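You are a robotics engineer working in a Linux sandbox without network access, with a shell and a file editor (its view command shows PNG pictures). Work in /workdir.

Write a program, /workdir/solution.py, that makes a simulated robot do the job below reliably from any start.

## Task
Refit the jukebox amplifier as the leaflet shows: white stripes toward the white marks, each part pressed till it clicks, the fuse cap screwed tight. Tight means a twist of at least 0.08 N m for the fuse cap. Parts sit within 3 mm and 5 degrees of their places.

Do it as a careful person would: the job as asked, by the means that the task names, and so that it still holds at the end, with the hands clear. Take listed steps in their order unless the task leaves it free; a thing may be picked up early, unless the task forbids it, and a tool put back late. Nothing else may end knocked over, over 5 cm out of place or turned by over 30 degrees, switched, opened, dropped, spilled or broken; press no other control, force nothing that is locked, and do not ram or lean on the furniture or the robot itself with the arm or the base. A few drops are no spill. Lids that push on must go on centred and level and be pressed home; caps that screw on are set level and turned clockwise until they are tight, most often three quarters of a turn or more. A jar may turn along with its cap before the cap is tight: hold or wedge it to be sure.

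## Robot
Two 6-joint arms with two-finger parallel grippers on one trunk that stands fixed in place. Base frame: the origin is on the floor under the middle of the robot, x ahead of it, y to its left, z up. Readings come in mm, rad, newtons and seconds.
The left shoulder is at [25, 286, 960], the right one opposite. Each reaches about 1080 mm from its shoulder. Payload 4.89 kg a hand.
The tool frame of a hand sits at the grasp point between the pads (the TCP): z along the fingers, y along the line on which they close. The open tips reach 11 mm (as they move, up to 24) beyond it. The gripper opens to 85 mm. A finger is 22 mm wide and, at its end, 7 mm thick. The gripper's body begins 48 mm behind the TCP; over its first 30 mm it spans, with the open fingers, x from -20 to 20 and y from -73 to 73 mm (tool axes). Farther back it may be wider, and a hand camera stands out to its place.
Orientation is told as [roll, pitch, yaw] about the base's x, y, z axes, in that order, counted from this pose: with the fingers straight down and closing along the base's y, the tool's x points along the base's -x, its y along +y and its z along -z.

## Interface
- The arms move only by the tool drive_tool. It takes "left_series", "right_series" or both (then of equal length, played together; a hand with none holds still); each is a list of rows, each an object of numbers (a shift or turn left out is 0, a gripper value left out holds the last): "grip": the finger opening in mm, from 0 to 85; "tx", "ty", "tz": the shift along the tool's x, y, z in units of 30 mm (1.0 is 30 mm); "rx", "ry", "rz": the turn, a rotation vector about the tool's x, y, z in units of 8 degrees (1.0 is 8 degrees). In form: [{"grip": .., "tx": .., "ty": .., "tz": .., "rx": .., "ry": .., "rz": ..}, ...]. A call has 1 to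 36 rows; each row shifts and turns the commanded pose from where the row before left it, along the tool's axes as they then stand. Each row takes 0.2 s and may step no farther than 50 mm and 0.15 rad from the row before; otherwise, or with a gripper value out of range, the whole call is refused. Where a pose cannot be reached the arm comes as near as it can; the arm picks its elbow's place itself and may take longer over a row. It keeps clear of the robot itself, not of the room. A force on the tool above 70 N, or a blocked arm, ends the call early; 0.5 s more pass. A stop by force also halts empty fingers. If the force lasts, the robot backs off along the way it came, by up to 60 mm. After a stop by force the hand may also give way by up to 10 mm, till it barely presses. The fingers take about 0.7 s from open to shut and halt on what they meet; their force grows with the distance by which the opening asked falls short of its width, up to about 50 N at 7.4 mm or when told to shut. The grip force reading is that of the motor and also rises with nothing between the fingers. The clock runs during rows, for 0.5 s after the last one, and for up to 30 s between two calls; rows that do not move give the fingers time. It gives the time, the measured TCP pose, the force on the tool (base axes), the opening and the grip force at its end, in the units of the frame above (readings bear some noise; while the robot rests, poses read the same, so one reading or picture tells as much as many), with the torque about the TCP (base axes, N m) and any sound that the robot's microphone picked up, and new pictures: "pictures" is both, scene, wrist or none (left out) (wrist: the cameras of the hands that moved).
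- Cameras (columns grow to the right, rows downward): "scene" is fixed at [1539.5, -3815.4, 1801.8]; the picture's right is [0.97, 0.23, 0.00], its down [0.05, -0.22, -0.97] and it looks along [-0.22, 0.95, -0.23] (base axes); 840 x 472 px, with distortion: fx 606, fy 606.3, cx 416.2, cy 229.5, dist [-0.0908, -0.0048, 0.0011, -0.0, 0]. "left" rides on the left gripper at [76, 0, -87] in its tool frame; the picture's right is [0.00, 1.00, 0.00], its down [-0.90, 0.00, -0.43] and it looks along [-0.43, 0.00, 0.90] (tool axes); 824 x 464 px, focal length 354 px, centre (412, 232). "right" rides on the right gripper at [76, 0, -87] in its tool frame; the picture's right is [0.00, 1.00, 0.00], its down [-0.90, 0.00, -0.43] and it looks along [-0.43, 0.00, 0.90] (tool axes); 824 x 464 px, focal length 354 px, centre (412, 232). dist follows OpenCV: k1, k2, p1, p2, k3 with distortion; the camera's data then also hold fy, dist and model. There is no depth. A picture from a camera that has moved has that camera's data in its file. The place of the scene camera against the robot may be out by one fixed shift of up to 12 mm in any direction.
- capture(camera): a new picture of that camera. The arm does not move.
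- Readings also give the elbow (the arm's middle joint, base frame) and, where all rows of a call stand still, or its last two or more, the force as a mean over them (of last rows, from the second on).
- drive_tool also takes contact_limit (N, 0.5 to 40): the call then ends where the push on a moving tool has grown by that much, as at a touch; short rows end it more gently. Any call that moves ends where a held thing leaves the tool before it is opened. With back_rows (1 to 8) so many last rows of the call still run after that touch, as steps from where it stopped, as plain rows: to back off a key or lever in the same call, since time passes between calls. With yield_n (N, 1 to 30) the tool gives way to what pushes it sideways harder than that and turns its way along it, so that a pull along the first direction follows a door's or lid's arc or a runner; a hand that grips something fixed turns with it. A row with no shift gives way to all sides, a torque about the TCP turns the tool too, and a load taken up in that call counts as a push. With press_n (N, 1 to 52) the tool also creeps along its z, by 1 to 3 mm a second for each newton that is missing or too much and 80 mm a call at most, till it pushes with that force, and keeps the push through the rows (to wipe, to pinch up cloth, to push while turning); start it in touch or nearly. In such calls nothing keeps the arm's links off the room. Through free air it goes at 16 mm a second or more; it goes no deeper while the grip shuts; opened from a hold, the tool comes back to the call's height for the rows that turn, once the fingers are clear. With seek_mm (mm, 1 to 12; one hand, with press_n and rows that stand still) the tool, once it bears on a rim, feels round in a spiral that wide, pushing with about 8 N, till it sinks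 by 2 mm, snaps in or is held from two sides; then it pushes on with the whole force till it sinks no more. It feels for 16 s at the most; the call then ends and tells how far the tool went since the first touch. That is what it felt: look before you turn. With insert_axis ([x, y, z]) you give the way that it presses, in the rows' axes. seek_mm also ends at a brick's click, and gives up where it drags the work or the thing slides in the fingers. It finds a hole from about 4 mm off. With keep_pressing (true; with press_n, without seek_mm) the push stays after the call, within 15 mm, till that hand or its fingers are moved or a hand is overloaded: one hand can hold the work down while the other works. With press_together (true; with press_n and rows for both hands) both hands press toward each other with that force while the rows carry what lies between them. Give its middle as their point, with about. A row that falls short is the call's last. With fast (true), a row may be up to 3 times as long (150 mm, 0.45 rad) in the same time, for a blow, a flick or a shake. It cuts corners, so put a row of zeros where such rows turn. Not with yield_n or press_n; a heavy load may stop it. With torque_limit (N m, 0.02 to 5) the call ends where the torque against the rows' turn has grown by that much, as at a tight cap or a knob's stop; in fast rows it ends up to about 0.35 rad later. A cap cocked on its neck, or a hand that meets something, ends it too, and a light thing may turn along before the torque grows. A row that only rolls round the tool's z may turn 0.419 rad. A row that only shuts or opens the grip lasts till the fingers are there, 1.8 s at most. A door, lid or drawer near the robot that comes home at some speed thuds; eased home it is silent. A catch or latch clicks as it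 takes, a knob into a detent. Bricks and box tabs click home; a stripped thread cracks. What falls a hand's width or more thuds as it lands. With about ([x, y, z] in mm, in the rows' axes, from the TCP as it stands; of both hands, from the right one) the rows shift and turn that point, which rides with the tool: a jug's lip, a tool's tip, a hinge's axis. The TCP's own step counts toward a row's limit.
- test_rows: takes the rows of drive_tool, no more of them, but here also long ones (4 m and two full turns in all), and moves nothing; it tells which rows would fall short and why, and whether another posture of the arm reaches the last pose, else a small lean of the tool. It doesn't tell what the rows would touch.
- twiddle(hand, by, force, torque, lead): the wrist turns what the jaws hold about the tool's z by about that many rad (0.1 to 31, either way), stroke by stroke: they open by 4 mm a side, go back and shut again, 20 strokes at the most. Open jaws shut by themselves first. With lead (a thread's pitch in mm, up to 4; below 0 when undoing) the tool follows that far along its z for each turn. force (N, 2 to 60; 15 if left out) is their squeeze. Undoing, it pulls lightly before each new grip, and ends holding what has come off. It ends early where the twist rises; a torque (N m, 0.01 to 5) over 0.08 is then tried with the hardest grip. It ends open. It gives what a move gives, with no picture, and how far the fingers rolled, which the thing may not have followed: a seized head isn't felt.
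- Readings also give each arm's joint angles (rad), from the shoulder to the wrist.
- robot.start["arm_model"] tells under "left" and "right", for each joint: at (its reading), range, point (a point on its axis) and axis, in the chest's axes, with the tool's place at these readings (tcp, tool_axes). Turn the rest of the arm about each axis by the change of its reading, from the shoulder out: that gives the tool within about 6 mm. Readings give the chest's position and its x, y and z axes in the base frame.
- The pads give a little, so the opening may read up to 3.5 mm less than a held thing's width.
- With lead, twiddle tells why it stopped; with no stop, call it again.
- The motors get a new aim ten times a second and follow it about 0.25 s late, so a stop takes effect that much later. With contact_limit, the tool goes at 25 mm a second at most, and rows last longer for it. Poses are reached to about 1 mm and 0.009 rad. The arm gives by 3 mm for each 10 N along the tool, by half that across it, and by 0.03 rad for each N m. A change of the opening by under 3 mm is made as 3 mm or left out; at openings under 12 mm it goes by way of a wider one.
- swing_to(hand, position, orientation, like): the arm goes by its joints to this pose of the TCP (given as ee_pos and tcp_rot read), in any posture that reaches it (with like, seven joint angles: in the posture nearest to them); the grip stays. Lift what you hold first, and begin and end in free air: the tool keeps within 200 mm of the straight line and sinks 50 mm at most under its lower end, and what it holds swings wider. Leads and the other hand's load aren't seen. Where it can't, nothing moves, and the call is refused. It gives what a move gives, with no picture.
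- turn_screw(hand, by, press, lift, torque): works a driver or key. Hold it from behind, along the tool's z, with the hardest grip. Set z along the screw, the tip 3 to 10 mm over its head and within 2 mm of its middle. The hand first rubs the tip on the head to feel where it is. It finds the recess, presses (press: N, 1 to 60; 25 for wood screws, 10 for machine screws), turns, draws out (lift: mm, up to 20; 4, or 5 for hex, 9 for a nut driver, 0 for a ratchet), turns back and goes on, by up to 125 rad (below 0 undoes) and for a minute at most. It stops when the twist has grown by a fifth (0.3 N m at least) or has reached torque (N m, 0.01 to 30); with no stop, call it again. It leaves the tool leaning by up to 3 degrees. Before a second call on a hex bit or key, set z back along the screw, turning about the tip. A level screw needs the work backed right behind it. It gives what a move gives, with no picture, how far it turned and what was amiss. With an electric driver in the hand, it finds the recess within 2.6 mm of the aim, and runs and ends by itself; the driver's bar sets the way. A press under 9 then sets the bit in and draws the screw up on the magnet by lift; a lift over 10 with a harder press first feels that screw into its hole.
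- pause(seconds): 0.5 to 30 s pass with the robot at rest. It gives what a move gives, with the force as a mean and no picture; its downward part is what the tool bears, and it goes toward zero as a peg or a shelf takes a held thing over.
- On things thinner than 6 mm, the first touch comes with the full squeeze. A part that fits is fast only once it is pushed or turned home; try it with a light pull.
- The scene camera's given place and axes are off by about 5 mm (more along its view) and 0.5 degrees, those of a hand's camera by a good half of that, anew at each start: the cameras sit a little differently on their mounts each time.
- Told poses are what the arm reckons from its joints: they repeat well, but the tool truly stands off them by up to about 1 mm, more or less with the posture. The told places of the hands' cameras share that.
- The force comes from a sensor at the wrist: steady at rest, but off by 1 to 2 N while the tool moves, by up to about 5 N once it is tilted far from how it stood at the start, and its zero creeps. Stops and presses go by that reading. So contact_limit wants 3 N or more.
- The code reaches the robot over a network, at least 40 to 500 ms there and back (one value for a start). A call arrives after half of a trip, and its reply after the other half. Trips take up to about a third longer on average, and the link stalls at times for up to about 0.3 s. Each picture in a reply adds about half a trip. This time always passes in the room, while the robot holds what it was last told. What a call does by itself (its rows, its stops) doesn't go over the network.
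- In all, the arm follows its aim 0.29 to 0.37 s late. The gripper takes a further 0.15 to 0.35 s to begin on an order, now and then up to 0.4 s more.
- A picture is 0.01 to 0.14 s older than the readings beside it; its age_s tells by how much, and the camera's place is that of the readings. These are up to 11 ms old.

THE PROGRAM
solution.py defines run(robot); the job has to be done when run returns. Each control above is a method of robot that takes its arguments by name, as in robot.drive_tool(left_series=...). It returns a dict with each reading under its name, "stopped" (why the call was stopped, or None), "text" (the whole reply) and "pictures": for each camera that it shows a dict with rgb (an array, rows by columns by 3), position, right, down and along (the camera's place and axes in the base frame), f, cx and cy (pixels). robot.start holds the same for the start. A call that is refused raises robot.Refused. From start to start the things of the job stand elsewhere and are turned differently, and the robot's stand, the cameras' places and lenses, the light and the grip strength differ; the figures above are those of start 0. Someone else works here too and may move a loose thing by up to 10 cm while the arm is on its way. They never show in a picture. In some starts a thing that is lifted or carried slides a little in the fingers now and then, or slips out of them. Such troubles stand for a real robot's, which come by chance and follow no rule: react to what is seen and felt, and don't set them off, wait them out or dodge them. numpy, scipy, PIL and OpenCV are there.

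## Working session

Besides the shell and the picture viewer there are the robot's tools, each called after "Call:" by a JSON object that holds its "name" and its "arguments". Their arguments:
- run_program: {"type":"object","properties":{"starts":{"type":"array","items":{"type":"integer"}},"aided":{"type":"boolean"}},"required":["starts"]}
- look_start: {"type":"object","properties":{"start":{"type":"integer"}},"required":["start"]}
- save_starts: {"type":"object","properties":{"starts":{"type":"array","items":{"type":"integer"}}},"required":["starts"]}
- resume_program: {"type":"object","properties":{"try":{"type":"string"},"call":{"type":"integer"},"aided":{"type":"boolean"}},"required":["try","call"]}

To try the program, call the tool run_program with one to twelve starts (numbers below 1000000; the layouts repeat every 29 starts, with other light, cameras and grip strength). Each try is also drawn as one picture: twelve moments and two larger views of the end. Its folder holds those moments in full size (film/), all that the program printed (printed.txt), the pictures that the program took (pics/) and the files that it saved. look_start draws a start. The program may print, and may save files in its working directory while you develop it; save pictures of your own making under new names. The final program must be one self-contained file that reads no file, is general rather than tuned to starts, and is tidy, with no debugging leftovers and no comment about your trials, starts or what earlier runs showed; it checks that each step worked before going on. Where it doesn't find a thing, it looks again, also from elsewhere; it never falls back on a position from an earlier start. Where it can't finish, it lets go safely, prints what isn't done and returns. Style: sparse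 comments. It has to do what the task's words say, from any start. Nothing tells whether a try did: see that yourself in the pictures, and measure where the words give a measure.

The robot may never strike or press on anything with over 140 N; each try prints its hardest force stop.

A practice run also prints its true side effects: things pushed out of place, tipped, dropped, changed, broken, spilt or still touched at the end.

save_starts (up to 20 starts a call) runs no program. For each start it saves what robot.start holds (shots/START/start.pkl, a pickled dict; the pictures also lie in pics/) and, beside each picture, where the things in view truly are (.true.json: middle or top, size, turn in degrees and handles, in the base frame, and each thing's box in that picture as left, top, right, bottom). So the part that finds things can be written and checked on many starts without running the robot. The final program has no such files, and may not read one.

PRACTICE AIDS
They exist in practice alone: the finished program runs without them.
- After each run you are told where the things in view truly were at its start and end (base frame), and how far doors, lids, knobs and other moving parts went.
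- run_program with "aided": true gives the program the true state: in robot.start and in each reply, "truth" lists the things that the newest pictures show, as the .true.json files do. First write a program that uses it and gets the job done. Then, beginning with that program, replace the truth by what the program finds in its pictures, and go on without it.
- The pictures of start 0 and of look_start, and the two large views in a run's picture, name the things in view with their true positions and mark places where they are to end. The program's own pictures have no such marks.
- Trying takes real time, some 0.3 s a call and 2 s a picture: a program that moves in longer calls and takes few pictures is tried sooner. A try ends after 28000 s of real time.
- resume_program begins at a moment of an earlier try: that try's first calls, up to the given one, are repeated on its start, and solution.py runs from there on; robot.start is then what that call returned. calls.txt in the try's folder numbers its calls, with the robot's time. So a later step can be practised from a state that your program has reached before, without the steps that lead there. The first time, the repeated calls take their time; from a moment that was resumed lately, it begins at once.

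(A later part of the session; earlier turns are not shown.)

```bash
cd /workdir && cat src/g_job.py
```

```text
# ---------------------------------------------------------------- the job

ATTEMPTS = 15
HARDEST_PUSH = 56


class Fitter(Planner):
    """Finds the parts, carries them from hand to hand and fits them."""

    # Looking

    def look(self, wishes, arms=None):
        """Takes a view for each (target, direction, distance, roll), with the arm that suits it best."""
        plans = []
        for wish in wishes:
            options = [(*self.lookout(arm, *wish), arm) for arm in arms or self.arms]
            plans.append(min(options, key=lambda option: option[0]))
        views = []
        for arm in self.arms:
            for pose in [pose for _, pose, chosen in plans if chosen is arm and pose is not None]:
                self.park(self.other(arm))
                self.ready(arm, 85)
                self.go(arm, pose)
                views.append(self.picture(arm))
        return views

    def bearing(self):
        return np.arctan2(*self.scene.bench()[1::-1, 1])

    def overview(self, tilt=0):
        bench = self.scene.bench()
        places = [(-260, -170), (-260, 70), (-30, 70), (-30, -170), (200, -170), (200, 70), (430, 70), (430, -170)]
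        along = unit(tilt * bench[:3, 1] - UP)
        return self.look([(apply(bench, [*place, 0]), along, 400, self.bearing()) for place in places])

    def look_at_sockets(self):
        """Near views of the deck from several sides, with each hand."""
        middle, ahead = apply(self.scene.bench(), [-30, -20, 60]), self.bearing()
        stands = ((270, 0, 0, 0), (200, 0.35, 0, 90), (190, 0.45, 90, 180), (200, 0.35, 0, -90), (170, 0.45, -90, 0))
        wishes = [(middle, lean * turn(z=ahead + side * DEG)[:3, 0] - UP, distance, ahead + roll * DEG)
                  for distance, lean, side, roll in stands]
        return [view for arm in self.arms for view in self.look(wishes, [arm])]

    def find_chassis(self, views, tilt):
        """Finds the chassis, on it the true places of both hand cameras, and round it the parts."""
        scene = self.scene = Scene()
        scene.chassis, match = spot_chassis(views, scene.table)
        if match < 0.3 or tilt:
            views += self.look([(vector(700, y, scene.table), -UP, 450, 0) for y in (-500, -170, 170, 500)])
            scene.chassis, match = spot_chassis(views, scene.table)
        views += self.overview(tilt)
        scene.lay_out(views, calibrate(views, spot_chassis(views, scene.table)[0])[0])
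        chassis, sightings = calibrate(views + self.look_at_sockets(), scene.chassis)
        if min(sightings.values()) < 4:
            raise Failed('a camera does not see the sockets')
        scene.lay_out(views, chassis)
        scene.find_parts(views)

    def survey(self, views):
        for tilt in (0, 0.3, -0.3):
            try:
                return self.find_chassis(list(views), tilt)
            except Failed as trouble:
                print(f'chassis: {trouble}')
            for arm in self.arms:
                self.park(arm)
                arm.mount[:] = 0
        raise Failed('the chassis was not found')

    def follow_chassis(self):
        """Looks whether the chassis has slid or been moved."""
        scene = self.scene
        wishes = [(apply(scene.chassis, [x, y, 60]), -UP, 220, None) for x, y in ((-65, -40), (0, 20))]
        views = self.look(wishes, [arm for arm in self.arms if not arm.load])
        chassis = refit_chassis(views, scene.chassis)
        if chassis is None and not any(arm.load for arm in self.arms):
            views += self.overview()
            chassis = refit_chassis(views, spot_chassis(views, scene.table)[0])
        if chassis is not None:
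            scene.chassis = chassis

    def take_stock(self, tilt):
        scene, views = self.scene, self.overview(tilt)
        scene.lay_out(views, scene.chassis)
        if scene.astray:
            views += self.look_closely(scene.seated(scene.next_seat()))
        scene.find_parts(views)

    def look_closely(self, part):
        """Two near views of a part, from its two ends if it lies."""
        along = unit(part.pose[:3, 2 if part.lies else 0] * [1, 1, 0])
        arm = min(self.arms, key=lambda arm: norm(part.centre - arm.chain.base))
        return self.look([(part.centre, 0.55 * side * along - UP, 175, None) for side in (-1, 1)], [arm])

    def locate(self, part):
        """Refits a resting part and its neighbours from near by, and gives its rating."""
        scene, views = self.scene, self.look_closely(part)
        scene.refresh(views, part.centre)
        rating = scene.rate(views, part, (-5, -3, 0, 3, 5))
        if rating < LIKELY:
            raise Failed('it is not where it was seen')
        for other in scene.parts:
            if other is not part and gap_to_balls(other.balls(), part.balls()) < 40:
                before = other.pose
                if scene.rate(views, other) < LIKELY:
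                    other.pose = before
        scene.map_clutter()
        return rating

    def height_of(self, part):
        """How far above home a part stands in its seat."""
        views = self.look_closely(part)
        x, score = fit_outline(part.kind, views, lambda x, _: shift(*x) @ part.pose, [0.8, 0.8, 4], part.sunk)
        if score < LIKELY:
            raise Failed('it does not stand in its place')
        return x[2]

    def stripe_error(self, part):
        """How far the stripe of a seated part is turned from its mark."""
        errors, stripe = [], apply(part.pose, [16, 0, 19])
        for side in (-0.3, 0.3, 0, -0.6, 0.6):
            for view in self.look([(stripe, -0.55 * (part.pose @ turn(z=side))[:3, 0] - UP, 150, None)]):
                errors += [error for error in [seated_stripe(part, view)] if error is not None]
            if len(errors) > 1 and np.sort(np.abs(errors - np.median(errors)))[1] < 2 * DEG:
                break
        return np.median(errors or [0])

    def roll_to(self, arm, eye, azimuth):
        """Rolls a hand till the eye sees it from an azimuth about the tool's z."""
        rolls = np.linspace(JOINTS_LOW[5], JOINTS_HIGH[5], 240) - arm.q[5]
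        q = arm.q + np.outer(rolls, np.eye(6)[5])
        x, y, _ = apply(inv(arm.chain.forward(q)[0]), [eye])[:, 0].T
        best = rolls[np.abs(wrap(np.arctan2(y, x) - azimuth)).argmin()]
        sense = np.sign((inv(arm.chain.forward(q[0])[0]) @ arm.chain.forward(q[1])[0])[1, 0])
        steps = np.linspace(0, sense * best, int(abs(best) / 0.3) + 2)[1:]
        self.follow(arm, arm.aim @ turn(z=np.r_[steps, steps[-1]]))

    def inspect(self, holder):
        """Shows the load to the other hand's camera, to learn how it sits in the fingers."""
        viewer, load = self.other(holder), holder.load
        stand, lookout = self.plan_showing(holder)
        self.go(holder, stand)
        self.ready(viewer, 85)
        self.go(viewer, lookout)
        eye, views = (viewer.measured @ EYE)[:3, 3], []
        for azimuth in (90, 180, -90, 0) if load.kind.keyed else (90, -90):
            self.roll_to(holder, eye, azimuth * DEG)
            views.append(self.picture(viewer))
        if fit_held(holder, views + [self.picture(holder)]) < LIKELY:
            raise Failed('the hand does not hold what it should')
        if load.kind.keyed:
            load.pose = load.pose @ turn(z=find_stripe(holder, views))
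            self.roll_to(holder, eye, np.arctan2(*load.pose[1::-1, 0]))
            view = self.picture(viewer)
            pose, facing = facing_camera(holder, view)
            if (stripe := centre_stripe(view, pose)) is None:
                raise Failed('its stripe does not show')
            load.pose, load.stripe_seen = load.pose @ turn(z=facing + stripe), True
        self.park(viewer)

    # Picking up and passing on

    def hold(self, arm, part, width):
        """Shuts the fingers on a part and checks that they have it."""
        self.grip(arm, 0)
        if not -5 < arm.opening - width < 3.5:
            self.grip(arm, width + 10)
            self.straight(arm, arm.aim @ shift(z=-BACK_OFF), 10)
            raise Failed('the fingers missed it')
        pose = inv(arm.measured) @ part.pose
        arm.load = Part(part.kind, centred(pose, part.kind), 0, part.stripe_seen)
        arm.held_width, arm.slid = width, False

    def release(self, arm, play):
        arm.load = None
        self.grip(arm, arm.held_width + play)

    def approach(self, arm, pose, slack=2.5, grazes=0):
        """Goes straight to a pose, and backs off if it is stopped by more than so many touches."""
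        for _ in range(grazes + 1):
            if self.straight(arm, pose, 8, contact_limit=6) or norm(arm.measured[:3, 3] - pose[:3, 3]) < slack:
                return
        self.scene.bumps.append(pose[:3, 3])
        self.straight(arm, pose @ shift(z=-BACK_OFF))
        raise Failed('something is in the way')

    def drag(self, part):
        arm, pose, pull = self.plan_drag(part)
        self.ready(arm, 0)
        self.go(arm, shift(z=LIFT) @ pose)
        if not self.straight(arm, shift(z=-5) @ pose, 2, contact_limit=3):
            self.straight(arm, shift(z=-1.5) @ arm.aim)
        for leg in pull:
            self.straight(arm, frame(leg) @ arm.aim, 3)
        self.straight(arm, shift(z=LIFT) @ arm.aim, 4)

    def twist(self, arm, until, **options):
        """Turns a cap stroke by stroke, and tells whether it came to the stop that was wanted."""
        for _ in range(5):
            reply = self.take(self.robot.twiddle(hand=arm.name, force=20, **options))
            arm.aim = arm.measured
            if until in str(reply['stopped']):
                return True
        return False

    def lift(self, arm, part, seat):
        """Lifts what the hand has taken. A part that sits badly in its seat is pulled or screwed off."""
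        height, pull = LIFT, 12
        if self.scene.in_seat(part):
            height = max(LIFT, seat.mouth - seat.z + 15)
            if seat.kind is FUSE_CAP:
                self.twist(arm, 'come off', by=-12, torque=0.6, lead=-1.5)
                self.grip(arm, 0)
            else:
                pull = 38
        above = shift(z=height) @ arm.aim
        if not any(self.straight(arm, above, 4, contact_limit=pull) for _ in range(2)):
            self.release(arm, 10)
            self.straight(arm, arm.aim @ shift(z=-BACK_OFF))
            raise Failed('it does not come free')

    def pick(self, seat, seatable):
        """Picks up a part for a seat, and gives the arm that holds it."""
        scene, drags = self.scene, 0
        for doubt in (0.7, 0.6, 0.5, 0.4, 0.3):
            if not scene.found(seat.kind):
                raise Failed('none is in sight')
            part = max(scene.found(seat.kind),
                       key=lambda part: (scene.in_seat(part), min(self.gaps(part.balls(), [part], floor=40), 15)))
            scene.doubted.append(part)
            rating = self.locate(part)
            plan = self.plan_pick(part, seatable)
            on_table = part.centre[2] < scene.table + part.kind.girth + 8
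            if part.lies and on_table and (not plan or plan[0] > 10 + 3 * drags):
                self.drag(part)
                scene.doubted.pop()
                self.take_stock(0)
                drags += 1
                continue
            if not plan:
                raise Failed('it cannot be reached')
            _, arm, grasp, play = plan
            tool = part.pose @ grasp.pose
            self.ready(arm, grasp.width + play)
            self.go(arm, tool @ shift(z=-BACK_OFF))
            if scene.still_there(self.picture(arm), part) > doubt * rating:
                self.approach(arm, tool, grazes=1)
                self.hold(arm, part, grasp.width)
                scene.remove(part)
                self.lift(arm, part, seat)
                return arm
        raise Failed('it cannot be picked up')

    def hand_over(self, giver, wanted):
        """Passes the load to the other hand by one of the wanted grasps; tells whether there was a way to."""
        taker = self.other(giver)
        for _ in range(3):
            plan = len(wanted) and self.plan_hand_over(giver, wanted)
            if not plan:
                return False
            meeting, grasp = plan
            self.go(giver, meeting)
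            self.ready(taker, grasp.width + PLAY)
            self.go(taker, giver.measured @ giver.load.pose @ grasp.pose @ shift(z=-BACK_OFF))
            if 0 < fit_held(giver, [self.picture(giver), self.picture(taker)]) < LIKELY:
                raise Failed('it does not show as it should between the hands')
            part = Part(giver.load.kind, giver.measured @ giver.load.pose, 0, giver.load.stripe_seen)
            tool = part.pose @ grasp.pose
            if self.room_between(giver, grasp[None])[0] > 1 and taker.reaches(tool[None, None])[1][0]:
                self.straight(taker, tool @ shift(z=-BACK_OFF / 2))
                self.approach(taker, tool, 1.5)
                self.hold(taker, part, grasp.width)
                self.release(giver, 10)
                self.straight(giver, giver.aim @ shift(z=-BACK_OFF))
                return True
        return False

    def put_down(self, arm):
        pose, load = self.plan_put_down(arm), arm.load
        if pose is None:
            raise Failed('there is no room to put it down')
        self.go(arm, shift(z=LIFT) @ pose)
        spare = lowest_tip(pose, np.array(arm.held_width)) - self.scene.table
        self.straight(arm, shift(z=-np.clip(spare - 1, 2, 30)) @ pose, 3, contact_limit=3)
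        self.release(arm, 12)
        self.scene.parts.append(Part(load.kind, arm.measured @ load.pose))
        self.scene.bare &= ~self.scene.covered(self.scene.parts[-1].solids(), 2)
        self.straight(arm, arm.aim @ shift(z=-BACK_OFF), 10)

    def fetch(self, seat):
        """Gets a part into a hand that can fit it; gives that arm and its pose with the part at home."""
        kind = seat.kind
        seatable = {arm: self.seatable(arm, seat) for arm in self.arms}
        arm = next((arm for arm in self.arms if arm.load), None) or self.pick(seat, seatable)
        for _ in range(8):
            other = self.other(arm)
            if self.seating(arm, seat) is not None:
                self.inspect(arm)
                if (pose := self.seating(arm, seat)) is not None:
                    return arm, pose
            wanted = self.seatable(other, seat, False) if arm.load.stripe_seen else seatable[other]
            by_foot = grasps(kind, 'foot', (45, 60, 75, 90))
            by_foot = by_foot[(by_foot.cost < by_foot.cost.min() + 1.5) & (not kind.flat)].rolled(circle(8))
            endwise = abs(arm.load.pose[2, 2]) > 0.9
            if self.hand_over(arm, wanted) or (endwise or len(seatable[arm])) and self.hand_over(arm, by_foot):
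                arm = other
            else:
                self.put_down(arm)
                arm = self.pick(seat, seatable)
        raise Failed('no hand gets a fitting hold of it')

    # Fitting

    def push(self, arm, deepest, zero, hardest=HARDEST_PUSH):
        """Pushes down, harder step by step, till something clicks or the tool is too deep; then eases off."""
        clicks = self.clicks
        while self.clicks == clicks and (force := arm.force - zero)[2] < hardest - 3 and arm.measured[2, 3] > deepest:
            if not self.straight(arm, shift(z=-np.clip(0.3 * (hardest - force[2]), 1.5, 5)) @ arm.aim, 2):
                break
        for _ in range(3):
            if (force := arm.force - zero)[2] > 9 or norm(force[:2]) > 6:
                self.straight(arm, shift(*0.12 * force[:2], 0.27 * max(force[2] - 4, 0)) @ arm.aim, 4)

    def lower(self, arm, seat, home):
        """Lets the load down into its seat; gives the force reading in free air, and whether it had to feel round."""
        top = seat.mouth - seat.z + 15
        self.go(arm, next(pose for pose in shift(z=np.array([100, top + 15, top])) @ home
                          if arm.reaches(pose[None, None])[1][0]))
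        view = self.picture(arm)
        arm.slid = not arm.slid and has_slid(arm, view)
        if arm.slid:
            raise Failed('it has slid in the fingers')
        home[:2, 3] += socket_offset(view, self.scene.chassis)
        if not self.straight(arm, shift(z=top - 5) @ home, contact_limit=10):
            self.give_up(arm, seat, 'something stands in its place')
        self.drive(arm, [{}])
        zero, lag = arm.force, (arm.aim - arm.measured)[:3, 3]
        self.straight(arm, shift(*lag[:2], -1) @ home, 3, contact_limit=3.5)
        touch = arm.measured[2, 3]
        if touch > home[2, 3] + 3.5 and seat.kind not in (BULB, FUSE, FUSE_CAP):
            self.push(arm, touch - 2.5, zero, 20)
        on_rim = seat.kind is FUSE_CAP or arm.measured[2, 3] > max(home[2, 3] + 3.5, touch - 2.5)
        if on_rim and self.drive(arm, [{}] * 5, press_n=10, seek_mm=4, insert_axis=list(-home[2, :3])):
            arm.aim = frame((zero - arm.force) * [0.15, 0.15, 0.3]) @ arm.measured
        return zero, on_rim

    def give_up(self, arm, seat, why):
        self.straight(arm, shift(z=seat.mouth - seat.z + 12) @ arm.aim, 5)
        raise Failed(why)

    def withdraw(self, arm, seat):
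        self.straight(arm, shift(z=seat.kind.length - seat.kind.split + 25) @ arm.aim, 10)

    def insert(self, arm, seat, home):
        """Fits the load, lets go of it, and checks that it is home."""
        kind, clicks, part = seat.kind, self.clicks, self.scene.seated(seat)
        zero, felt_round = self.lower(arm, seat, home)
        entered = arm.measured[2, 3] - home[2, 3] < seat.mouth - seat.z - 2
        if kind not in (FUSE, FUSE_CAP) and self.clicks <= clicks and entered:
            self.push(arm, home[2, 3] - 4, zero)
        height = arm.measured[2, 3] - home[2, 3]
        if self.clicks <= clicks and height > (8 if kind is FUSE_CAP else 3.5 if kind is FUSE else -2):
            self.give_up(arm, seat, 'it does not go in')
        if kind is FUSE_CAP:
            self.screw(arm, seat)
        else:
            self.release(arm, 8)
        self.withdraw(arm, seat)
        self.scene.parts.append(part)
        if felt_round:
            self.follow_chassis()
            slide = self.scene.seated(seat).pose @ inv(part.pose)
            part.pose, home = slide @ part.pose, slide @ home
        if kind in (FUSE, FUSE_CAP):
            if self.height_of(part) > 2.5:
                raise Failed('it stands too high')
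        elif self.clicks <= clicks:
            self.press_on_top(arm, part, home)
        if kind.keyed:
            self.line_up(arm, seat, part, home)
        self.scene.parts.remove(part)

    def press_on_top(self, arm, part, home):
        """Presses a part home with the shut fingertips."""
        clicks, top = self.clicks, apply(part.pose, [0, 0, part.kind.length + self.height_of(part)])
        pose = frame(top, home[:3, :3]) @ shift(z=-tip(0))
        self.ready(arm, 0)
        self.go(arm, shift(z=18) @ pose)
        zero = arm.force
        self.straight(arm, shift(z=-3) @ pose, 3, contact_limit=4)
        self.push(arm, pose[2, 3] - 12, zero)
        self.straight(arm, shift(z=30) @ pose)
        if self.clicks <= clicks:
            raise Failed('it does not click home')

    def line_up(self, arm, seat, part, home):
        """Looks at a seated part's stripe; if it is off its mark, turns the part and presses it home again."""
        clicks = self.clicks
        for _ in range(3):
            if abs(error := self.stripe_error(part)) < 2.8 * DEG:
                return
            self.ready(arm, arm.held_width + 8)
            self.go(arm, home @ shift(z=-BACK_OFF))
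            zero = arm.force
            self.approach(arm, home)
            self.hold(arm, part, arm.held_width)
            self.straight(arm, part.pose @ turn(z=-error) @ inv(part.pose) @ arm.aim)
            self.straight(arm, shift(z=3) @ arm.aim, 2)
            if self.clicks < clicks:
                self.push(arm, home[2, 3] - 4, zero)
            self.release(arm, 8)
            self.withdraw(arm, seat)
            if self.clicks < clicks:
                self.press_on_top(arm, part, home)
        raise Failed('its stripe is off the mark')

    def screw(self, arm, seat):
        """Starts the cap on its thread without letting go, tries it with a pull, and twists it tight."""
        rolls = np.linspace(0, min(arm.roll_left(arm.q), FIRST_TURN), 13)[1:]
        self.follow(arm, arm.aim @ turn(z=rolls), press_n=5, torque_limit=0.2)
        started = arm.measured
        self.straight(arm, shift(z=9) @ arm.aim, 2, contact_limit=10)
        if arm.measured[2, 3] > started[2, 3] + 2:
            self.give_up(arm, seat, 'it does not catch the thread')
        self.release(arm, 8)
        self.settle(arm)
        self.straight(arm, started)
        if not self.twist(arm, 'twist', by=12, torque=0.2, lead=1.5):
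            self.withdraw(arm, seat)
            raise Failed('it does not get tight')

    def start_afresh(self, attempt):
        """Gets the arms apart after a failure, and looks the table over again if no part is in hand."""
        holder = next((arm for arm in self.arms if arm.load), None)
        for arm in (*self.arms, *self.arms):
            if arm is not holder:
                self.park(arm)
        self.follow_chassis()
        if not holder:
            self.scene.astray |= attempt > 2
            self.take_stock(0.3 * (attempt % 3 - 1))
        elif attempt % 3 == 0:
            self.put_down(holder)

    def fit(self, seat):
        self.scene.astray = False
        for attempt in range(ATTEMPTS):
            try:
                if attempt:
                    self.start_afresh(attempt)
                arm, home = self.fetch(seat)
                self.insert(arm, seat, home)
                self.scene.fitted.append(seat)
                return
            except Failed as trouble:
                print(f'{seat.kind.name}: {trouble}')
        raise Failed(f'the {seat.kind.name} could not be fitted')

    def work(self, views):
        self.survey(views)
        for seat in JOB:
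            self.fit(seat)

    def clear_away(self):
        """Puts down what the hands still hold, and takes them away from the work."""
        for arm in self.arms:
            for step in (self.put_down, self.park) if arm.load else (self.park,):
                try:
                    step(arm)
                except Failed as trouble:
                    print(f'{arm.name} arm: {trouble}')


def run(robot):
    fitter = Fitter(robot)
    try:
        fitter.work([fitter.view(arm, robot.start['pictures'][arm.name]) for arm in fitter.arms])
    except Failed as trouble:
        print(f'Stopped: {trouble}.')
    fitter.clear_away()
    left = [seat.kind.name for seat in JOB if seat not in fitter.scene.fitted]
    if fitter.clicks < sum(seat.kind not in (FUSE, FUSE_CAP) for seat in fitter.scene.fitted):
        print('A pop was heard: a fitted part may have come loose.')
    print('Not fitted: ' + ', '.join(left) if left else 'All parts are fitted.')
```

```bash
cd /workdir && cat dev.py src/x_a_state.py src/x_dev.py build.sh exp.sh; cat src/b_model.py; ls runs/046_start208 runs/046_start208/pics | head -30; wc -l runs/046_start20{6,8}/calls.txt
```

```text
import pickle, glob, json, time, sys, os
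for _f in sorted(glob.glob('/workdir/src/[a-w]*_*.py')) + ['/workdir/src/x_a_state.py']: exec(compile(open(_f).read(), _f, 'exec'))
np.set_printoptions(suppress=True, precision=2, linewidth=170)
def mkview(d):
    v = View.__new__(View); v.__dict__.update(d); return v
def data(s, cal=False):
    log = pickle.load(open(f'/workdir/data/{s}.pkl', 'rb')); T = {}
    for _, _, tr in log:
        for t in tr: T[(t['name'], tuple(t['centre']))] = t
    V = [(t, mkview(v)) for t, v, _ in log]; cast = {v.hand: colour_cast(v.rgb) for _, v in V[:2]}
    for _, v in V: v.cast = cast[v.hand]
    if cal:
        m, C = pickle.load(open('/workdir/data/cal.pkl', 'rb'))[s]
        for _, v in V: v.mount[:] = m[v.hand]
        return V, list(T.values()), C
    return V, list(T.values())
def save(ims, cols, f='m', scale=1):
    ims = [np.clip(i, 0, 255).astype(np.uint8) for i in ims]; ims = [np.dstack([i] * 3) if i.ndim == 2 else i for i in ims]
    h, w = max(i.shape[0] for i in ims), max(i.shape[1] for i in ims)
    ims = [cv2.copyMakeBorder(i, 0, h - i.shape[0] + 2, 0, w - i.shape[1] + 2, 0) for i in ims]
    ims += [ims[0] * 0] * (-len(ims) % cols)
    im = np.vstack([np.hstack(ims[k:k + cols]) for k in range(0, len(ims), cols)])
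    cv2.imwrite(f'/workdir/view/{f}.png', cv2.resize(im, None, fx=scale, fy=scale, interpolation=cv2.INTER_AREA if scale < 1 else cv2.INTER_CUBIC)[..., ::-1])
def label(im, t, p=(3, 12), c=(255, 255, 0), s=.4):
    im = np.ascontiguousarray(im); cv2.putText(im, str(t), p, 0, s, c, 1, cv2.LINE_AA); return im
def truth(T, name): return [t for t in T if name in t['name']]
def true_chassis(T):
    ch = truth(T, 'chassis')[0]; C = shift(*ch['centre'][:2], 730) @ turn(z=ch['yaw'] * DEG)
    return C, (C if abs(ch['yaw']) < 110 else C @ turn(z=np.pi))
NAME = {k.name: k for k in KINDS}; NAME['cartridge fuse'] = FUSE
def draw(v, kind, pose, half=60, zoom=2, col=(0, 255, 0)):
    c = v.project(apply(pose, [0, 0, kind.length / 2])); M = np.array([[zoom, 0, zoom * (half - c[0])], [0, zoom, zoom * (half - c[1])]])
    im = cv2.warpAffine(v.rgb, M, (int(2 * half * zoom),) * 2, flags=cv2.INTER_CUBIC)
    if col:
        for p in v.project(apply(pose, outline(kind, apply(inv(pose), v.camera[:3, 3]))[0])): cv2.circle(im, np.int32(M @ [*p, 1] + .5), 0, col, -1)
    return im
def best_views(V, p, n=3):
    ok = [v for v in V if v.read(v.clear, p + np.array([[30, 0, 0], [-30, 0, 0], [0, 30, 0], [0, -30, 0], [0, 0, 0]])).min() > .99]
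    return sorted(ok, key=lambda v: norm(v.camera[:3, 3] - p))[:n]
def scene(s):
    S = pickle.load(open(f'/workdir/data/sc/{s}.pkl', 'rb'))
    for p in S.parts: p.kind = NAME[p.kind.name]
    S.grid = Grid(S.grid.pose, 640, 400, 2); S.doubted = []; S.bumps = []; S.astray = False
    return S
def runlog(r):
    d = glob.glob(f'/workdir/runs/{r}')[0]; L = pickle.load(open(d + '/log.pkl', 'rb'))
    F = [f for f in sorted(glob.glob(d + '/pics/*.png'), key=lambda f: (int(os.path.basename(f).split('_')[0]), f)) if 'scene' not in f]
    for l, f in zip(L, F): l['file'] = f
    return d, L
def lview(l):
    v = mkview(l['view']); assert v.hand in l['file']; v.rgb = cv2.imread(l['file'])[..., ::-1].copy(); return v
def locates(r):
    """(views, kind, survey pose, sunk, truth) for each close look"""
    d, L = runlog(r); out = []
    for a, b in zip(L, L[1:]):
        if a['tag'][-1:] == b['tag'][-1:] == ('locate',) and b['n'] - a['n'] <= 3 and not (out and out[-1][5] is a):
            V = [lview(a), lview(b)]
            k, p, sunk = min(a['parts'], key=lambda p: sum(norm(v.project(apply(p[1], [0, 0, NAME[p[0]].length / 2])) - [412, 170]) for v in V))
            T = truth(a['truth'] + b['truth'], k); c = apply(p, [0, 0, NAME[k].length / 2])
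            out.append((V, NAME[k], p, sunk, min(T, key=lambda t: norm(t['centre'] - c)) if T else None, b))
    for o in out:
        for v in o[0]: v.set_bare(v.plain == np.bincount(v.plain.ravel())[1:].argmax() + 1)
    return out


# ---- dev only: saving the fitter's state
import pickle
def freeze(o):
    if isinstance(o, Kind): return ('#kind', o.name)
    if isinstance(o, Seat): return ('#seat', JOB.index(o))
    if type(o).__name__ in ('Scene', 'Part', 'Grid', 'Arm', 'Chain', 'Fitter', 'Grasps'):
        return ('#obj', type(o).__name__, {k: freeze(v) for k, v in vars(o).items() if k != 'robot'})
    return [freeze(x) for x in o] if isinstance(o, list) else o
def thaw(o):
    if isinstance(o, list): return [thaw(x) for x in o]
    if not (isinstance(o, tuple) and o and isinstance(o[0], str) and o[0][0] == '#'): return o
    if o[0] == '#kind': return next(k for k in KINDS if k.name == o[1])
    if o[0] == '#seat': return JOB[o[1]]
    c = globals()[o[1]]; x = c.__new__(c); x.__dict__.update({k: thaw(v) for k, v in o[2].items()}); return x
def load_state(f): return thaw(pickle.load(open(f, 'rb')))


# ---- dev only
import pickle, time, traceback
np.set_printoptions(suppress=True, precision=1, linewidth=200)
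_out = open('trace.txt', 'w'); _print = print
def print(*a): _print(*a, file=_out, flush=True)
SEEN = set()
def short(t):
    t = str(t); key = ''.join(c for c in t if c.isalpha()).replace('left', '').replace('right', '')
    if key in SEEN: return t[t.find(':') + 1:][:45] if ':' in t else t[:45]
    SEEN.add(key); return t
class Spy:
    def __init__(s, robot): s.r, s.start, s.Refused, s.n, s.truth, s.last = robot, robot.start, robot.Refused, 0, robot.start.get('truth'), {}
    def __getattr__(s, name):
        def call(**k):
            r = getattr(s.r, name)(**k); s.n += 1
            if name == 'capture': s.truth = r.get('truth')
            else: s.last = r
            opts = {a: b for a, b in k.items() if 'series' not in a and a != 'insert_axis'}
            if name != 'capture' and (r['stopped'] or r.get('heard') or name != 'drive_tool' or 'press_n' in k):
                h = 'left' if 'left_series' in k or k.get('hand') == 'left' else 'right'
                print('   #%d' % s.n, h[0], opts, 'z', r[h + '_ee_pos'][2], 'F', r[h + '_force'], 'w', r[h + '_width'], r.get('heard') or '', r.get('the %s tool went since the first touch' % h, ''), short(r['stopped']))
            return r
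        return call
LOG, STACK = [], []
def true_of(f, part, pose):
    c = apply(pose, [0, 0, part.kind.length / 2]); T = [t for t in f.robot.truth or [] if part.kind.name in t['name']]
    if not T: return 'no truth'
    t = min(T, key=lambda t: norm(t['centre'] - c))
    return 'err %s tilt %.0f/%s yaw %.0f/%s' % (c - t['centre'], np.arccos(pose[2, 2]) / DEG, t['tilt'], np.arctan2(pose[1, 0], pose[0, 0]) / DEG, t['yaw'])
def spy_on(name):
    old = getattr(Fitter, name)
    def new(self, *a, **k):
        STACK.append(name); t0, n0 = time.process_time(), self.robot.n
        try: r = old(self, *a, **k)
        finally: STACK.pop()
        note = ''
        if name == 'locate': note = '%.2f ' % r + true_of(self, a[0], a[0].pose)
        if name == 'plan_pick' and r: note = 'c %.1f %s p%.0f s%.0f w%.0f play %d' % (r[0], r[1].name, np.arccos(-r[2].pose[2, 2]) / DEG, apply(r[2].pose, [0, 0, tip(r[2].width)])[2], r[2].width, r[3])
        if name in ('hold', 'inspect'): note = '%s w %.1f foot %s axis %s' % (a[0].name, a[0].opening, a[0].load.pose[:3, 3], a[0].load.pose[:3, 2] / DEG)
        if name in ('push', 'lower'): note = 'z %.1f F %s' % (a[0].measured[2, 3] - (a[2][2, 3] if name == 'lower' else a[1] + 4), a[0].force)
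        if name == 'stripe_error': note = '%.1f ' % (r / DEG) + true_of(self, a[0], self.scene.chassis @ shift(*apply(inv(self.scene.chassis), a[0].pose[:3, 3])))
        if name == 'follow_chassis': C = self.scene.chassis; note = '%s %.1f true %s' % (C[:3, 3], np.arctan2(C[1, 0], C[0, 0]) / DEG, [(t['centre'], t['yaw']) for t in self.robot.truth or [] if 'chassis' in t['name']])
        if name == 'height_of': note = '%.1f' % r
        if name == 'fit': note = '===== ' + a[0].kind.name; pickle.dump(LOG, open('log.pkl', 'wb'))
        if name in ('find_chassis', 'take_stock'): note = 'table %.1f, %d parts %s' % (self.scene.table, len(self.scene.parts), [(p.kind.name, true_start(self, p)) for p in self.scene.parts if true_start(self, p) > 4])
        if name != 'lift': print(' ' * len(STACK) + name, '#%d-%d' % (n0 + 1, self.robot.n), '%.0fs' % (time.process_time() - t0), note)
        return r
    setattr(Fitter, name, new)
def true_start(f, p):
    return round(min([norm(t['centre'] - p.centre) for l in LOG[-20:] for t in l['truth'] or [] if p.kind.name in t['name']] or [0]))
for _n in 'follow_chassis lift find_chassis height_of take_stock locate plan_pick drag hold hand_over inspect put_down lower push press_on_top screw stripe_error line_up fit'.split(): spy_on(_n)
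_view = Mover.view
def view(self, arm, picture):
    v = _view(self, arm, picture); d = {k: x for k, x in v.__dict__.items() if k != 'rgb'}
    LOG.append(dict(n=self.robot.n, view=d, tag=tuple(STACK), truth=self.robot.truth, seat=len(self.scene.fitted), chassis=self.scene.chassis,
                    loads={a.name: (a.load.kind.name, a.load.pose.copy(), a.held_width) for a in self.arms if a.load}, parts=[(p.kind.name, p.pose.copy(), p.sunk) for p in self.scene.parts]))
    return v
Mover.view = view
_fit_held = fit_held
def fit_held(arm, views):
    before = arm.load.centre; r = _fit_held(arm, views)
    print('    fit_held %.2f moved %s' % (r, arm.load.centre - before), true_of(FITTER[0], arm.load, arm.measured @ arm.load.pose)); return r
_socket_offset = socket_offset
def socket_offset(view, chassis):
    r = _socket_offset(view, chassis); a = [a for a in FITTER[0].arms if a.load][0]
    print('    sockets', np.array(r), true_of(FITTER[0], a.load, a.measured @ a.load.pose)); return r
_settle = Mover.settle
def settle(self, arm):
    d = arm.measured[:3, 3] - arm.aim[:3, 3]; a = angle_of(inv(arm.aim) @ arm.measured); r = _settle(self, arm)
    if r and norm(d) > 7: print('   #%d ASTRAY' % self.robot.n, arm.name, d, '%.3f' % a, 'q', arm.q.round(2).tolist(), self.other(arm).q.round(2).tolist())
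    return r
Mover.settle = settle
_still = Scene.still_there
def still(self, view, part):
    r = _still(self, view, part); print('    still %.2f' % r, true_of(FITTER[0], part, part.pose)); return r
Scene.still_there = still
_centre_stripe = centre_stripe
def centre_stripe(view, pose):
    r = _centre_stripe(view, pose); print('    stripe', r and round(r / DEG, 1)); return r
FITTER = []; _init = Fitter.__init__
def init(self, *a): _init(self, *a); FITTER.append(self)
Fitter.__init__ = init
def dump(tag, *extra):
    f = FITTER[0]; pickle.dump(freeze([f, *extra]), open('state_%04d_%s.pkl' % (f.robot.n, tag), 'wb'))
_go = Mover.go
def go(self, arm, pose):
    try: return _go(self, arm, pose)
    except Failed as e:
        if 'way' in str(e) or 'held up' in str(e):
            dump('go', arm.name, pose); print('   #%d GO FAILED' % self.robot.n, arm.name, [fr.name for fr in traceback.extract_stack()[-7:-1] if fr.name not in ('new', 'go')], str(e)[-8:])
        raise
Mover.go = go
_fit = Fitter.fit
def fit(self, seat): dump('fit'); return _fit(self, seat)
Fitter.fit = fit
def attach(robot):
    name = open('/workdir/resume.txt').read().strip(); f = load_state(name)[0]; f.robot = robot; FITTER.append(f); f.scene.__dict__.setdefault('astray', False); f.scene.__dict__.setdefault('doubted', [])
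    robot.n = int(name.split('_')[-2]); return f
def resumed(robot):
    f = attach(robot)
    try:
        for seat in JOB[len(f.scene.fitted):][:int(open('/workdir/count.txt').read())]: f.fit(seat)
    except Failed as trouble: print('Stopped:', trouble)
    f.clear_away()
_run = run
def run(robot):
    try: (_run if 'arm_model' in robot.start and {'left', 'right'} <= set(robot.start.get('pictures', ())) else resumed)(Spy(robot))
    except Exception: print(traceback.format_exc()); _print('CRASH', traceback.format_exc()[-200:])
    pickle.dump(LOG, open('log.pkl', 'wb'))
    _print('fitted', len(FITTER[0].scene.fitted)); print('cpu %.0f' % time.process_time(), 'clock', FITTER[0].robot.last.get('clock'))
cd /workdir; if [ "$1" = dev ]; then cat src/[a-x]*_*.py > solution.py; else cat src/[a-w]*_*.py > solution.py; fi; python -m py_compile solution.py && wc -l solution.py
cd /workdir; cat src/[a-x]*_*.py exp/base.py exp/$1.py > solution.py; python -m py_compile solution.py
# ---------------------------------------------------------------- the parts and the chassis

@dataclass(frozen=True)
class Kind:
    """A solid of revolution. Its frame has z from foot to top, and x toward the stripe if it has one."""
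    name: str
    profile: tuple      # (z, radius) from the foot up
    zones: tuple        # (z up to which it goes, material)
    split: float        # z that parts the hand at its foot from the hand at its top
    rings: tuple = ()   # (z, radius) of further circles that show
    dark: tuple = ()    # (z, radius) of a circle that is darker than its like at the other end
    flat: bool = False  # stands on its foot
    keyed: bool = False

    @property
    def length(self):
        return self.profile[-1][0]

    @property
    def girth(self):
        return max(r for _, r in self.profile)

    @property
    def pins(self):
        end, material = self.zones[0]
        return end if material == 'pins' else 0

    def zone(self, z):
        return np.searchsorted([end for end, _ in self.zones[:-1]], z)

    def radius(self, z):
        return np.interp(z, *np.transpose(self.profile))

    def width(self, low, high):
        return 2 * self.radius(np.linspace(low, high, 30)).max()

    @cached_property
    def drums(self):
        """The (z from, z to, radius) of cylinders that hold it."""
        cuts = [0] + [end for end, _ in self.zones]
        return [(low, high, self.width(low + 0.01, high - 0.01) / 2) for low, high in zip(cuts, cuts[1:])]

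    def balls(self):
        z = np.linspace(0, self.length, int(self.length / 4) + 1)
        r = np.minimum(self.radius(z), np.minimum(z, self.length - z) + 0.3 * self.radius(z))
        return np.column_stack([0 * z, 0 * z, z, r])


OCTAL = ((0, 9.5), (10, 9.5), (10, 16), (28, 16))
BULB = Kind('pilot bulb', ((0, 3), (7, 3), (7, 5), (22, 5), (26, 3)), ((7, 'brass'), (26, 'cream')), 14)
FUSE = Kind('fuse', ((0, 3), (32, 3)), ((32, 'steel'),), 21, rings=((6, 3), (26, 3)))
KNOB = Kind('volume knob', ((0, 15), (20, 15)), ((20, 'cream'),), 3, dark=(0, 2), flat=True)
COVER = Kind('lamp cover', ((0, 11), (30, 11), (35, 9), (37, 4)), ((37, 'red'),), 15)
FUSE_CAP = Kind('fuse cap', ((0, 12.5), (25, 12.5)), ((25, 'black'),), 10, rings=((0, 8),), dark=(0, 5), flat=True)
SMALL = Kind('small valve', ((0, 6.4), (7, 6.4), (7, 10.3), (44.5, 10.3), (50.3, 6), (52, 1)),
             ((7, 'pins'), (52, 'glass')), 26, rings=((15.5, 7.9), (39, 7.9), (44.5, 10.2)))
SHIELD = Kind('valve shield', ((0, 13.75), (58.5, 13.75), (60, 12.25)), ((60, 'metal'),), 30,
              rings=((0, 12.1), (58.5, 13.75), (60, 4.9)), dark=(0, 8.5))
CAPACITOR = Kind('capacitor', OCTAL + ((28, 17), (76.5, 17), (78, 15.5)),
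                 ((10, 'pins'), (28, 'black'), (78, 'blue')), 48, rings=((78, 14),), keyed=True)
OUTPUT = Kind('output valve', OCTAL + ((28, 15), (77, 15), (85, 11.5), (88, 3)),
              ((10, 'pins'), (28, 'black'), (88, 'glass')), 54, keyed=True)
TALL = Kind('tall valve', OCTAL + ((28, 15), (65, 21), (72, 21), (88, 14), (98, 13.7), (104, 8), (106, 2)),
            ((10, 'pins'), (28, 'brown'), (106, 'glass')), 56, keyed=True)


@dataclass(frozen=True)
class Seat:
    """A place in the chassis frame: x along it, y to its back, z up from the table."""
    kind: Kind
    x: float
    y: float
    z: float        # of the part's foot when it is home
    mouth: float    # the highest that the foot can touch anything

    def pose(self):
        return shift(self.x, self.y, self.z) @ turn(z=-90 * DEG)


SMALL_SOCKETS = ((-120, -64), (-65, -64), (-10, -64))
OCTAL_SOCKETS = ((0, 68), (-35, 0), (35, 0), (-105, 0))
JOB = ([Seat(BULB, 52, -66, 56, 64), Seat(FUSE, 112, -6, 54, 74),
        Seat(KNOB, 115, -64, 58, 72), Seat(COVER, 52, -66, 55, 82), Seat(FUSE_CAP, 112, -6, 66, 86)]
       + [Seat(SMALL, x, y, 55.1, 62.1) for x, y in SMALL_SOCKETS]
       + [Seat(SHIELD, x, y, 55, 107) for x, y in SMALL_SOCKETS]
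       + [Seat(kind, x, y, 56.2, 66.2) for kind, (x, y) in zip((CAPACITOR, OUTPUT, OUTPUT, TALL), OCTAL_SOCKETS)])
KINDS = list(dict.fromkeys(seat.kind for seat in JOB))
USUAL_TABLE, DECK, BLOCK_TOP = 730, 50, 18

# The valve block's holes: x, y, radius, and the height of the foot of a part that stands in it.
BLOCK_HOLES = {OUTPUT: ((-69, 61, 10.5, 8), (-65, -5, 10.5, 8)), TALL: ((0, 61, 10.5, 8),),
               CAPACITOR: ((69, 60, 10.5, 8),), SMALL: ((4, -4, 7, 11), (60, -4, 7, 11), (60, -60, 7, 11)),
               BULB: ((2, -62, 3.7, 11),), FUSE: ((-55, -62, 3.7, 4),)}

# Log brightness against the table, red and blue against green; then how far each may stray.
MATERIALS = {'glass': ((-0.8, 0, 0), (0.5, 0.12, 0.12)), 'pins': ((-0.5, 0, 0), (0.7, 0.12, 0.12)),
             'metal': ((0.1, 0, 0), (0.55, 0.08, 0.08)), 'black': ((-1.6, 0, 0), (1.0, 0.15, 0.15)),
             'blue': ((-0.45, -0.55, 0.55), (0.7, 0.3, 0.3)), 'brown': ((-1, 0.5, -0.25), (0.6, 0.25, 0.2)),
             'red': ((-0.9, 1.5, 0.05), (0.7, 0.7, 0.25)), 'cream': ((0.3, 0.02, -0.15), (0.5, 0.1, 0.18)),
             'brass': ((-0.3, 0.12, -0.4), (0.6, 0.2, 0.35)), 'steel': ((-0.3, 0.05, -0.1), (0.9, 0.2, 0.3))}


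@dataclass(eq=False)
class Part:
    kind: Kind
    pose: np.ndarray
    sunk: float = 0     # how deep it stands in a hole
    stripe_seen: bool = False

    @property
    def centre(self):
        return apply(self.pose, [0, 0, self.kind.length / 2])

    @property
    def upright(self):
        return self.pose[2, 2] > 0.8

    @property
    def lies(self):
        return bool(abs(self.pose[2, 2]) < 0.8)

    def turned_over(self):
        return self.pose @ shift(z=self.kind.length) @ turn(y=np.pi)

    def balls(self):
        return placed(self.pose, self.kind.balls())

    def solids(self):
        return [Solid(self.pose @ shift(z=(low + high) / 2), (radius, radius, (high - low) / 2), True)
                for low, high, radius in self.kind.drums]


@dataclass
class Solid:
    """A box, or a cylinder along z."""
    pose: np.ndarray
    half: tuple
    round: bool = False

    def points(self):
        return apply(self.pose, vector(*combos(*[np.linspace(-h, h, 5) for h in self.half])))


def solids_of(parts):
    return [solid for part in parts for solid in part.solids()]


def deck_solids(pose):
    posts = ([(x, y, 18.5, 66.2) for x, y in OCTAL_SOCKETS] + [(x, y, 12, 62.1) for x, y in SMALL_SOCKETS]
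             + [(52, -66, 8, 64), (115, -64, 3, 72), (112, -6, 10, 64), (112, -6, 7.3, 74)])
    return ([Solid(pose @ shift(x, 60, 57), (35, 25, 57)) for x in (-105, 105)]
            + [Solid(pose @ shift(x, y, top / 2), (r, r, top / 2), True) for x, y, r, top in posts])


def leaflet_solids(pose):
    return [Solid(pose @ shift(0, side * 48, 132) @ turn(x=side * 20 * DEG), (218, 5, 145)) for side in (-1, 1)]


def placed(pose, balls):
    centres = apply(pose, balls[:, :3])
    return np.concatenate([centres, np.broadcast_to(balls[:, 3:], centres.shape[:-1] + (1,))], -1)


def gap_to_solids(balls, solids, far=40.0):
    """The least gap, up to far, of each set of spheres (..., n, 4) to the solids."""
    flat = balls.reshape(-1, 4)
    gaps = np.full(len(flat), float(far))
    low, high = (flat[:, :3] - flat[:, 3:]).min(0), (flat[:, :3] + flat[:, 3:]).max(0)
    for solid in solids:
        middle, extent = solid.pose[:3, 3], np.abs(solid.pose[:3, :3]) @ solid.half + far
        if (middle - extent > high).any() or (middle + extent < low).any():
            continue
        p = np.abs((flat[:, :3] - middle) @ solid.pose[:3, :3])
        near = np.flatnonzero((p - solid.half).max(1) - flat[:, 3] < far)
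        p = p[near]
        d = np.column_stack([norm(p[:, :2], axis=1), p[:, 2]]) - solid.half[1:] if solid.round else p - solid.half
        distance = norm(np.maximum(d, 0), axis=1) + np.minimum(d.max(1), 0)
        gaps[near] = np.minimum(gaps[near], distance - flat[near, 3])
    return gaps.reshape(balls.shape[:-1]).min(-1)


def gap_to_balls(balls, others):
    """The least gap of each set of spheres (..., n, 4) to other spheres."""
    a, b = balls[..., :3], others[..., :3]
    square = (a * a).sum(-1)[..., None] + (b * b).sum(-1)[..., None, :] - 2 * a @ np.swapaxes(b, -1, -2)
    return (np.sqrt(np.maximum(square, 0)) - balls[..., 3:] - others[..., None, :, 3]).min((-1, -2))


runs/046_start208:
calls.txt
film
film.png
pics
printed.txt
solution.py

runs/046_start208/pics:
000_left.json
000_left.png
000_right.json
000_right.png
000_scene.json
000_scene.png
004_left.json
004_left.png
006_left.json
006_left.png
010_right.json
010_right.png
013_right.json
013_right.png
015_right.json
015_right.png
017_right.json
017_right.png
020_right.json
020_right.png
022_right.json
 1151 runs/046_start206/calls.txt
  923 runs/046_start208/calls.txt
 2074 total
```

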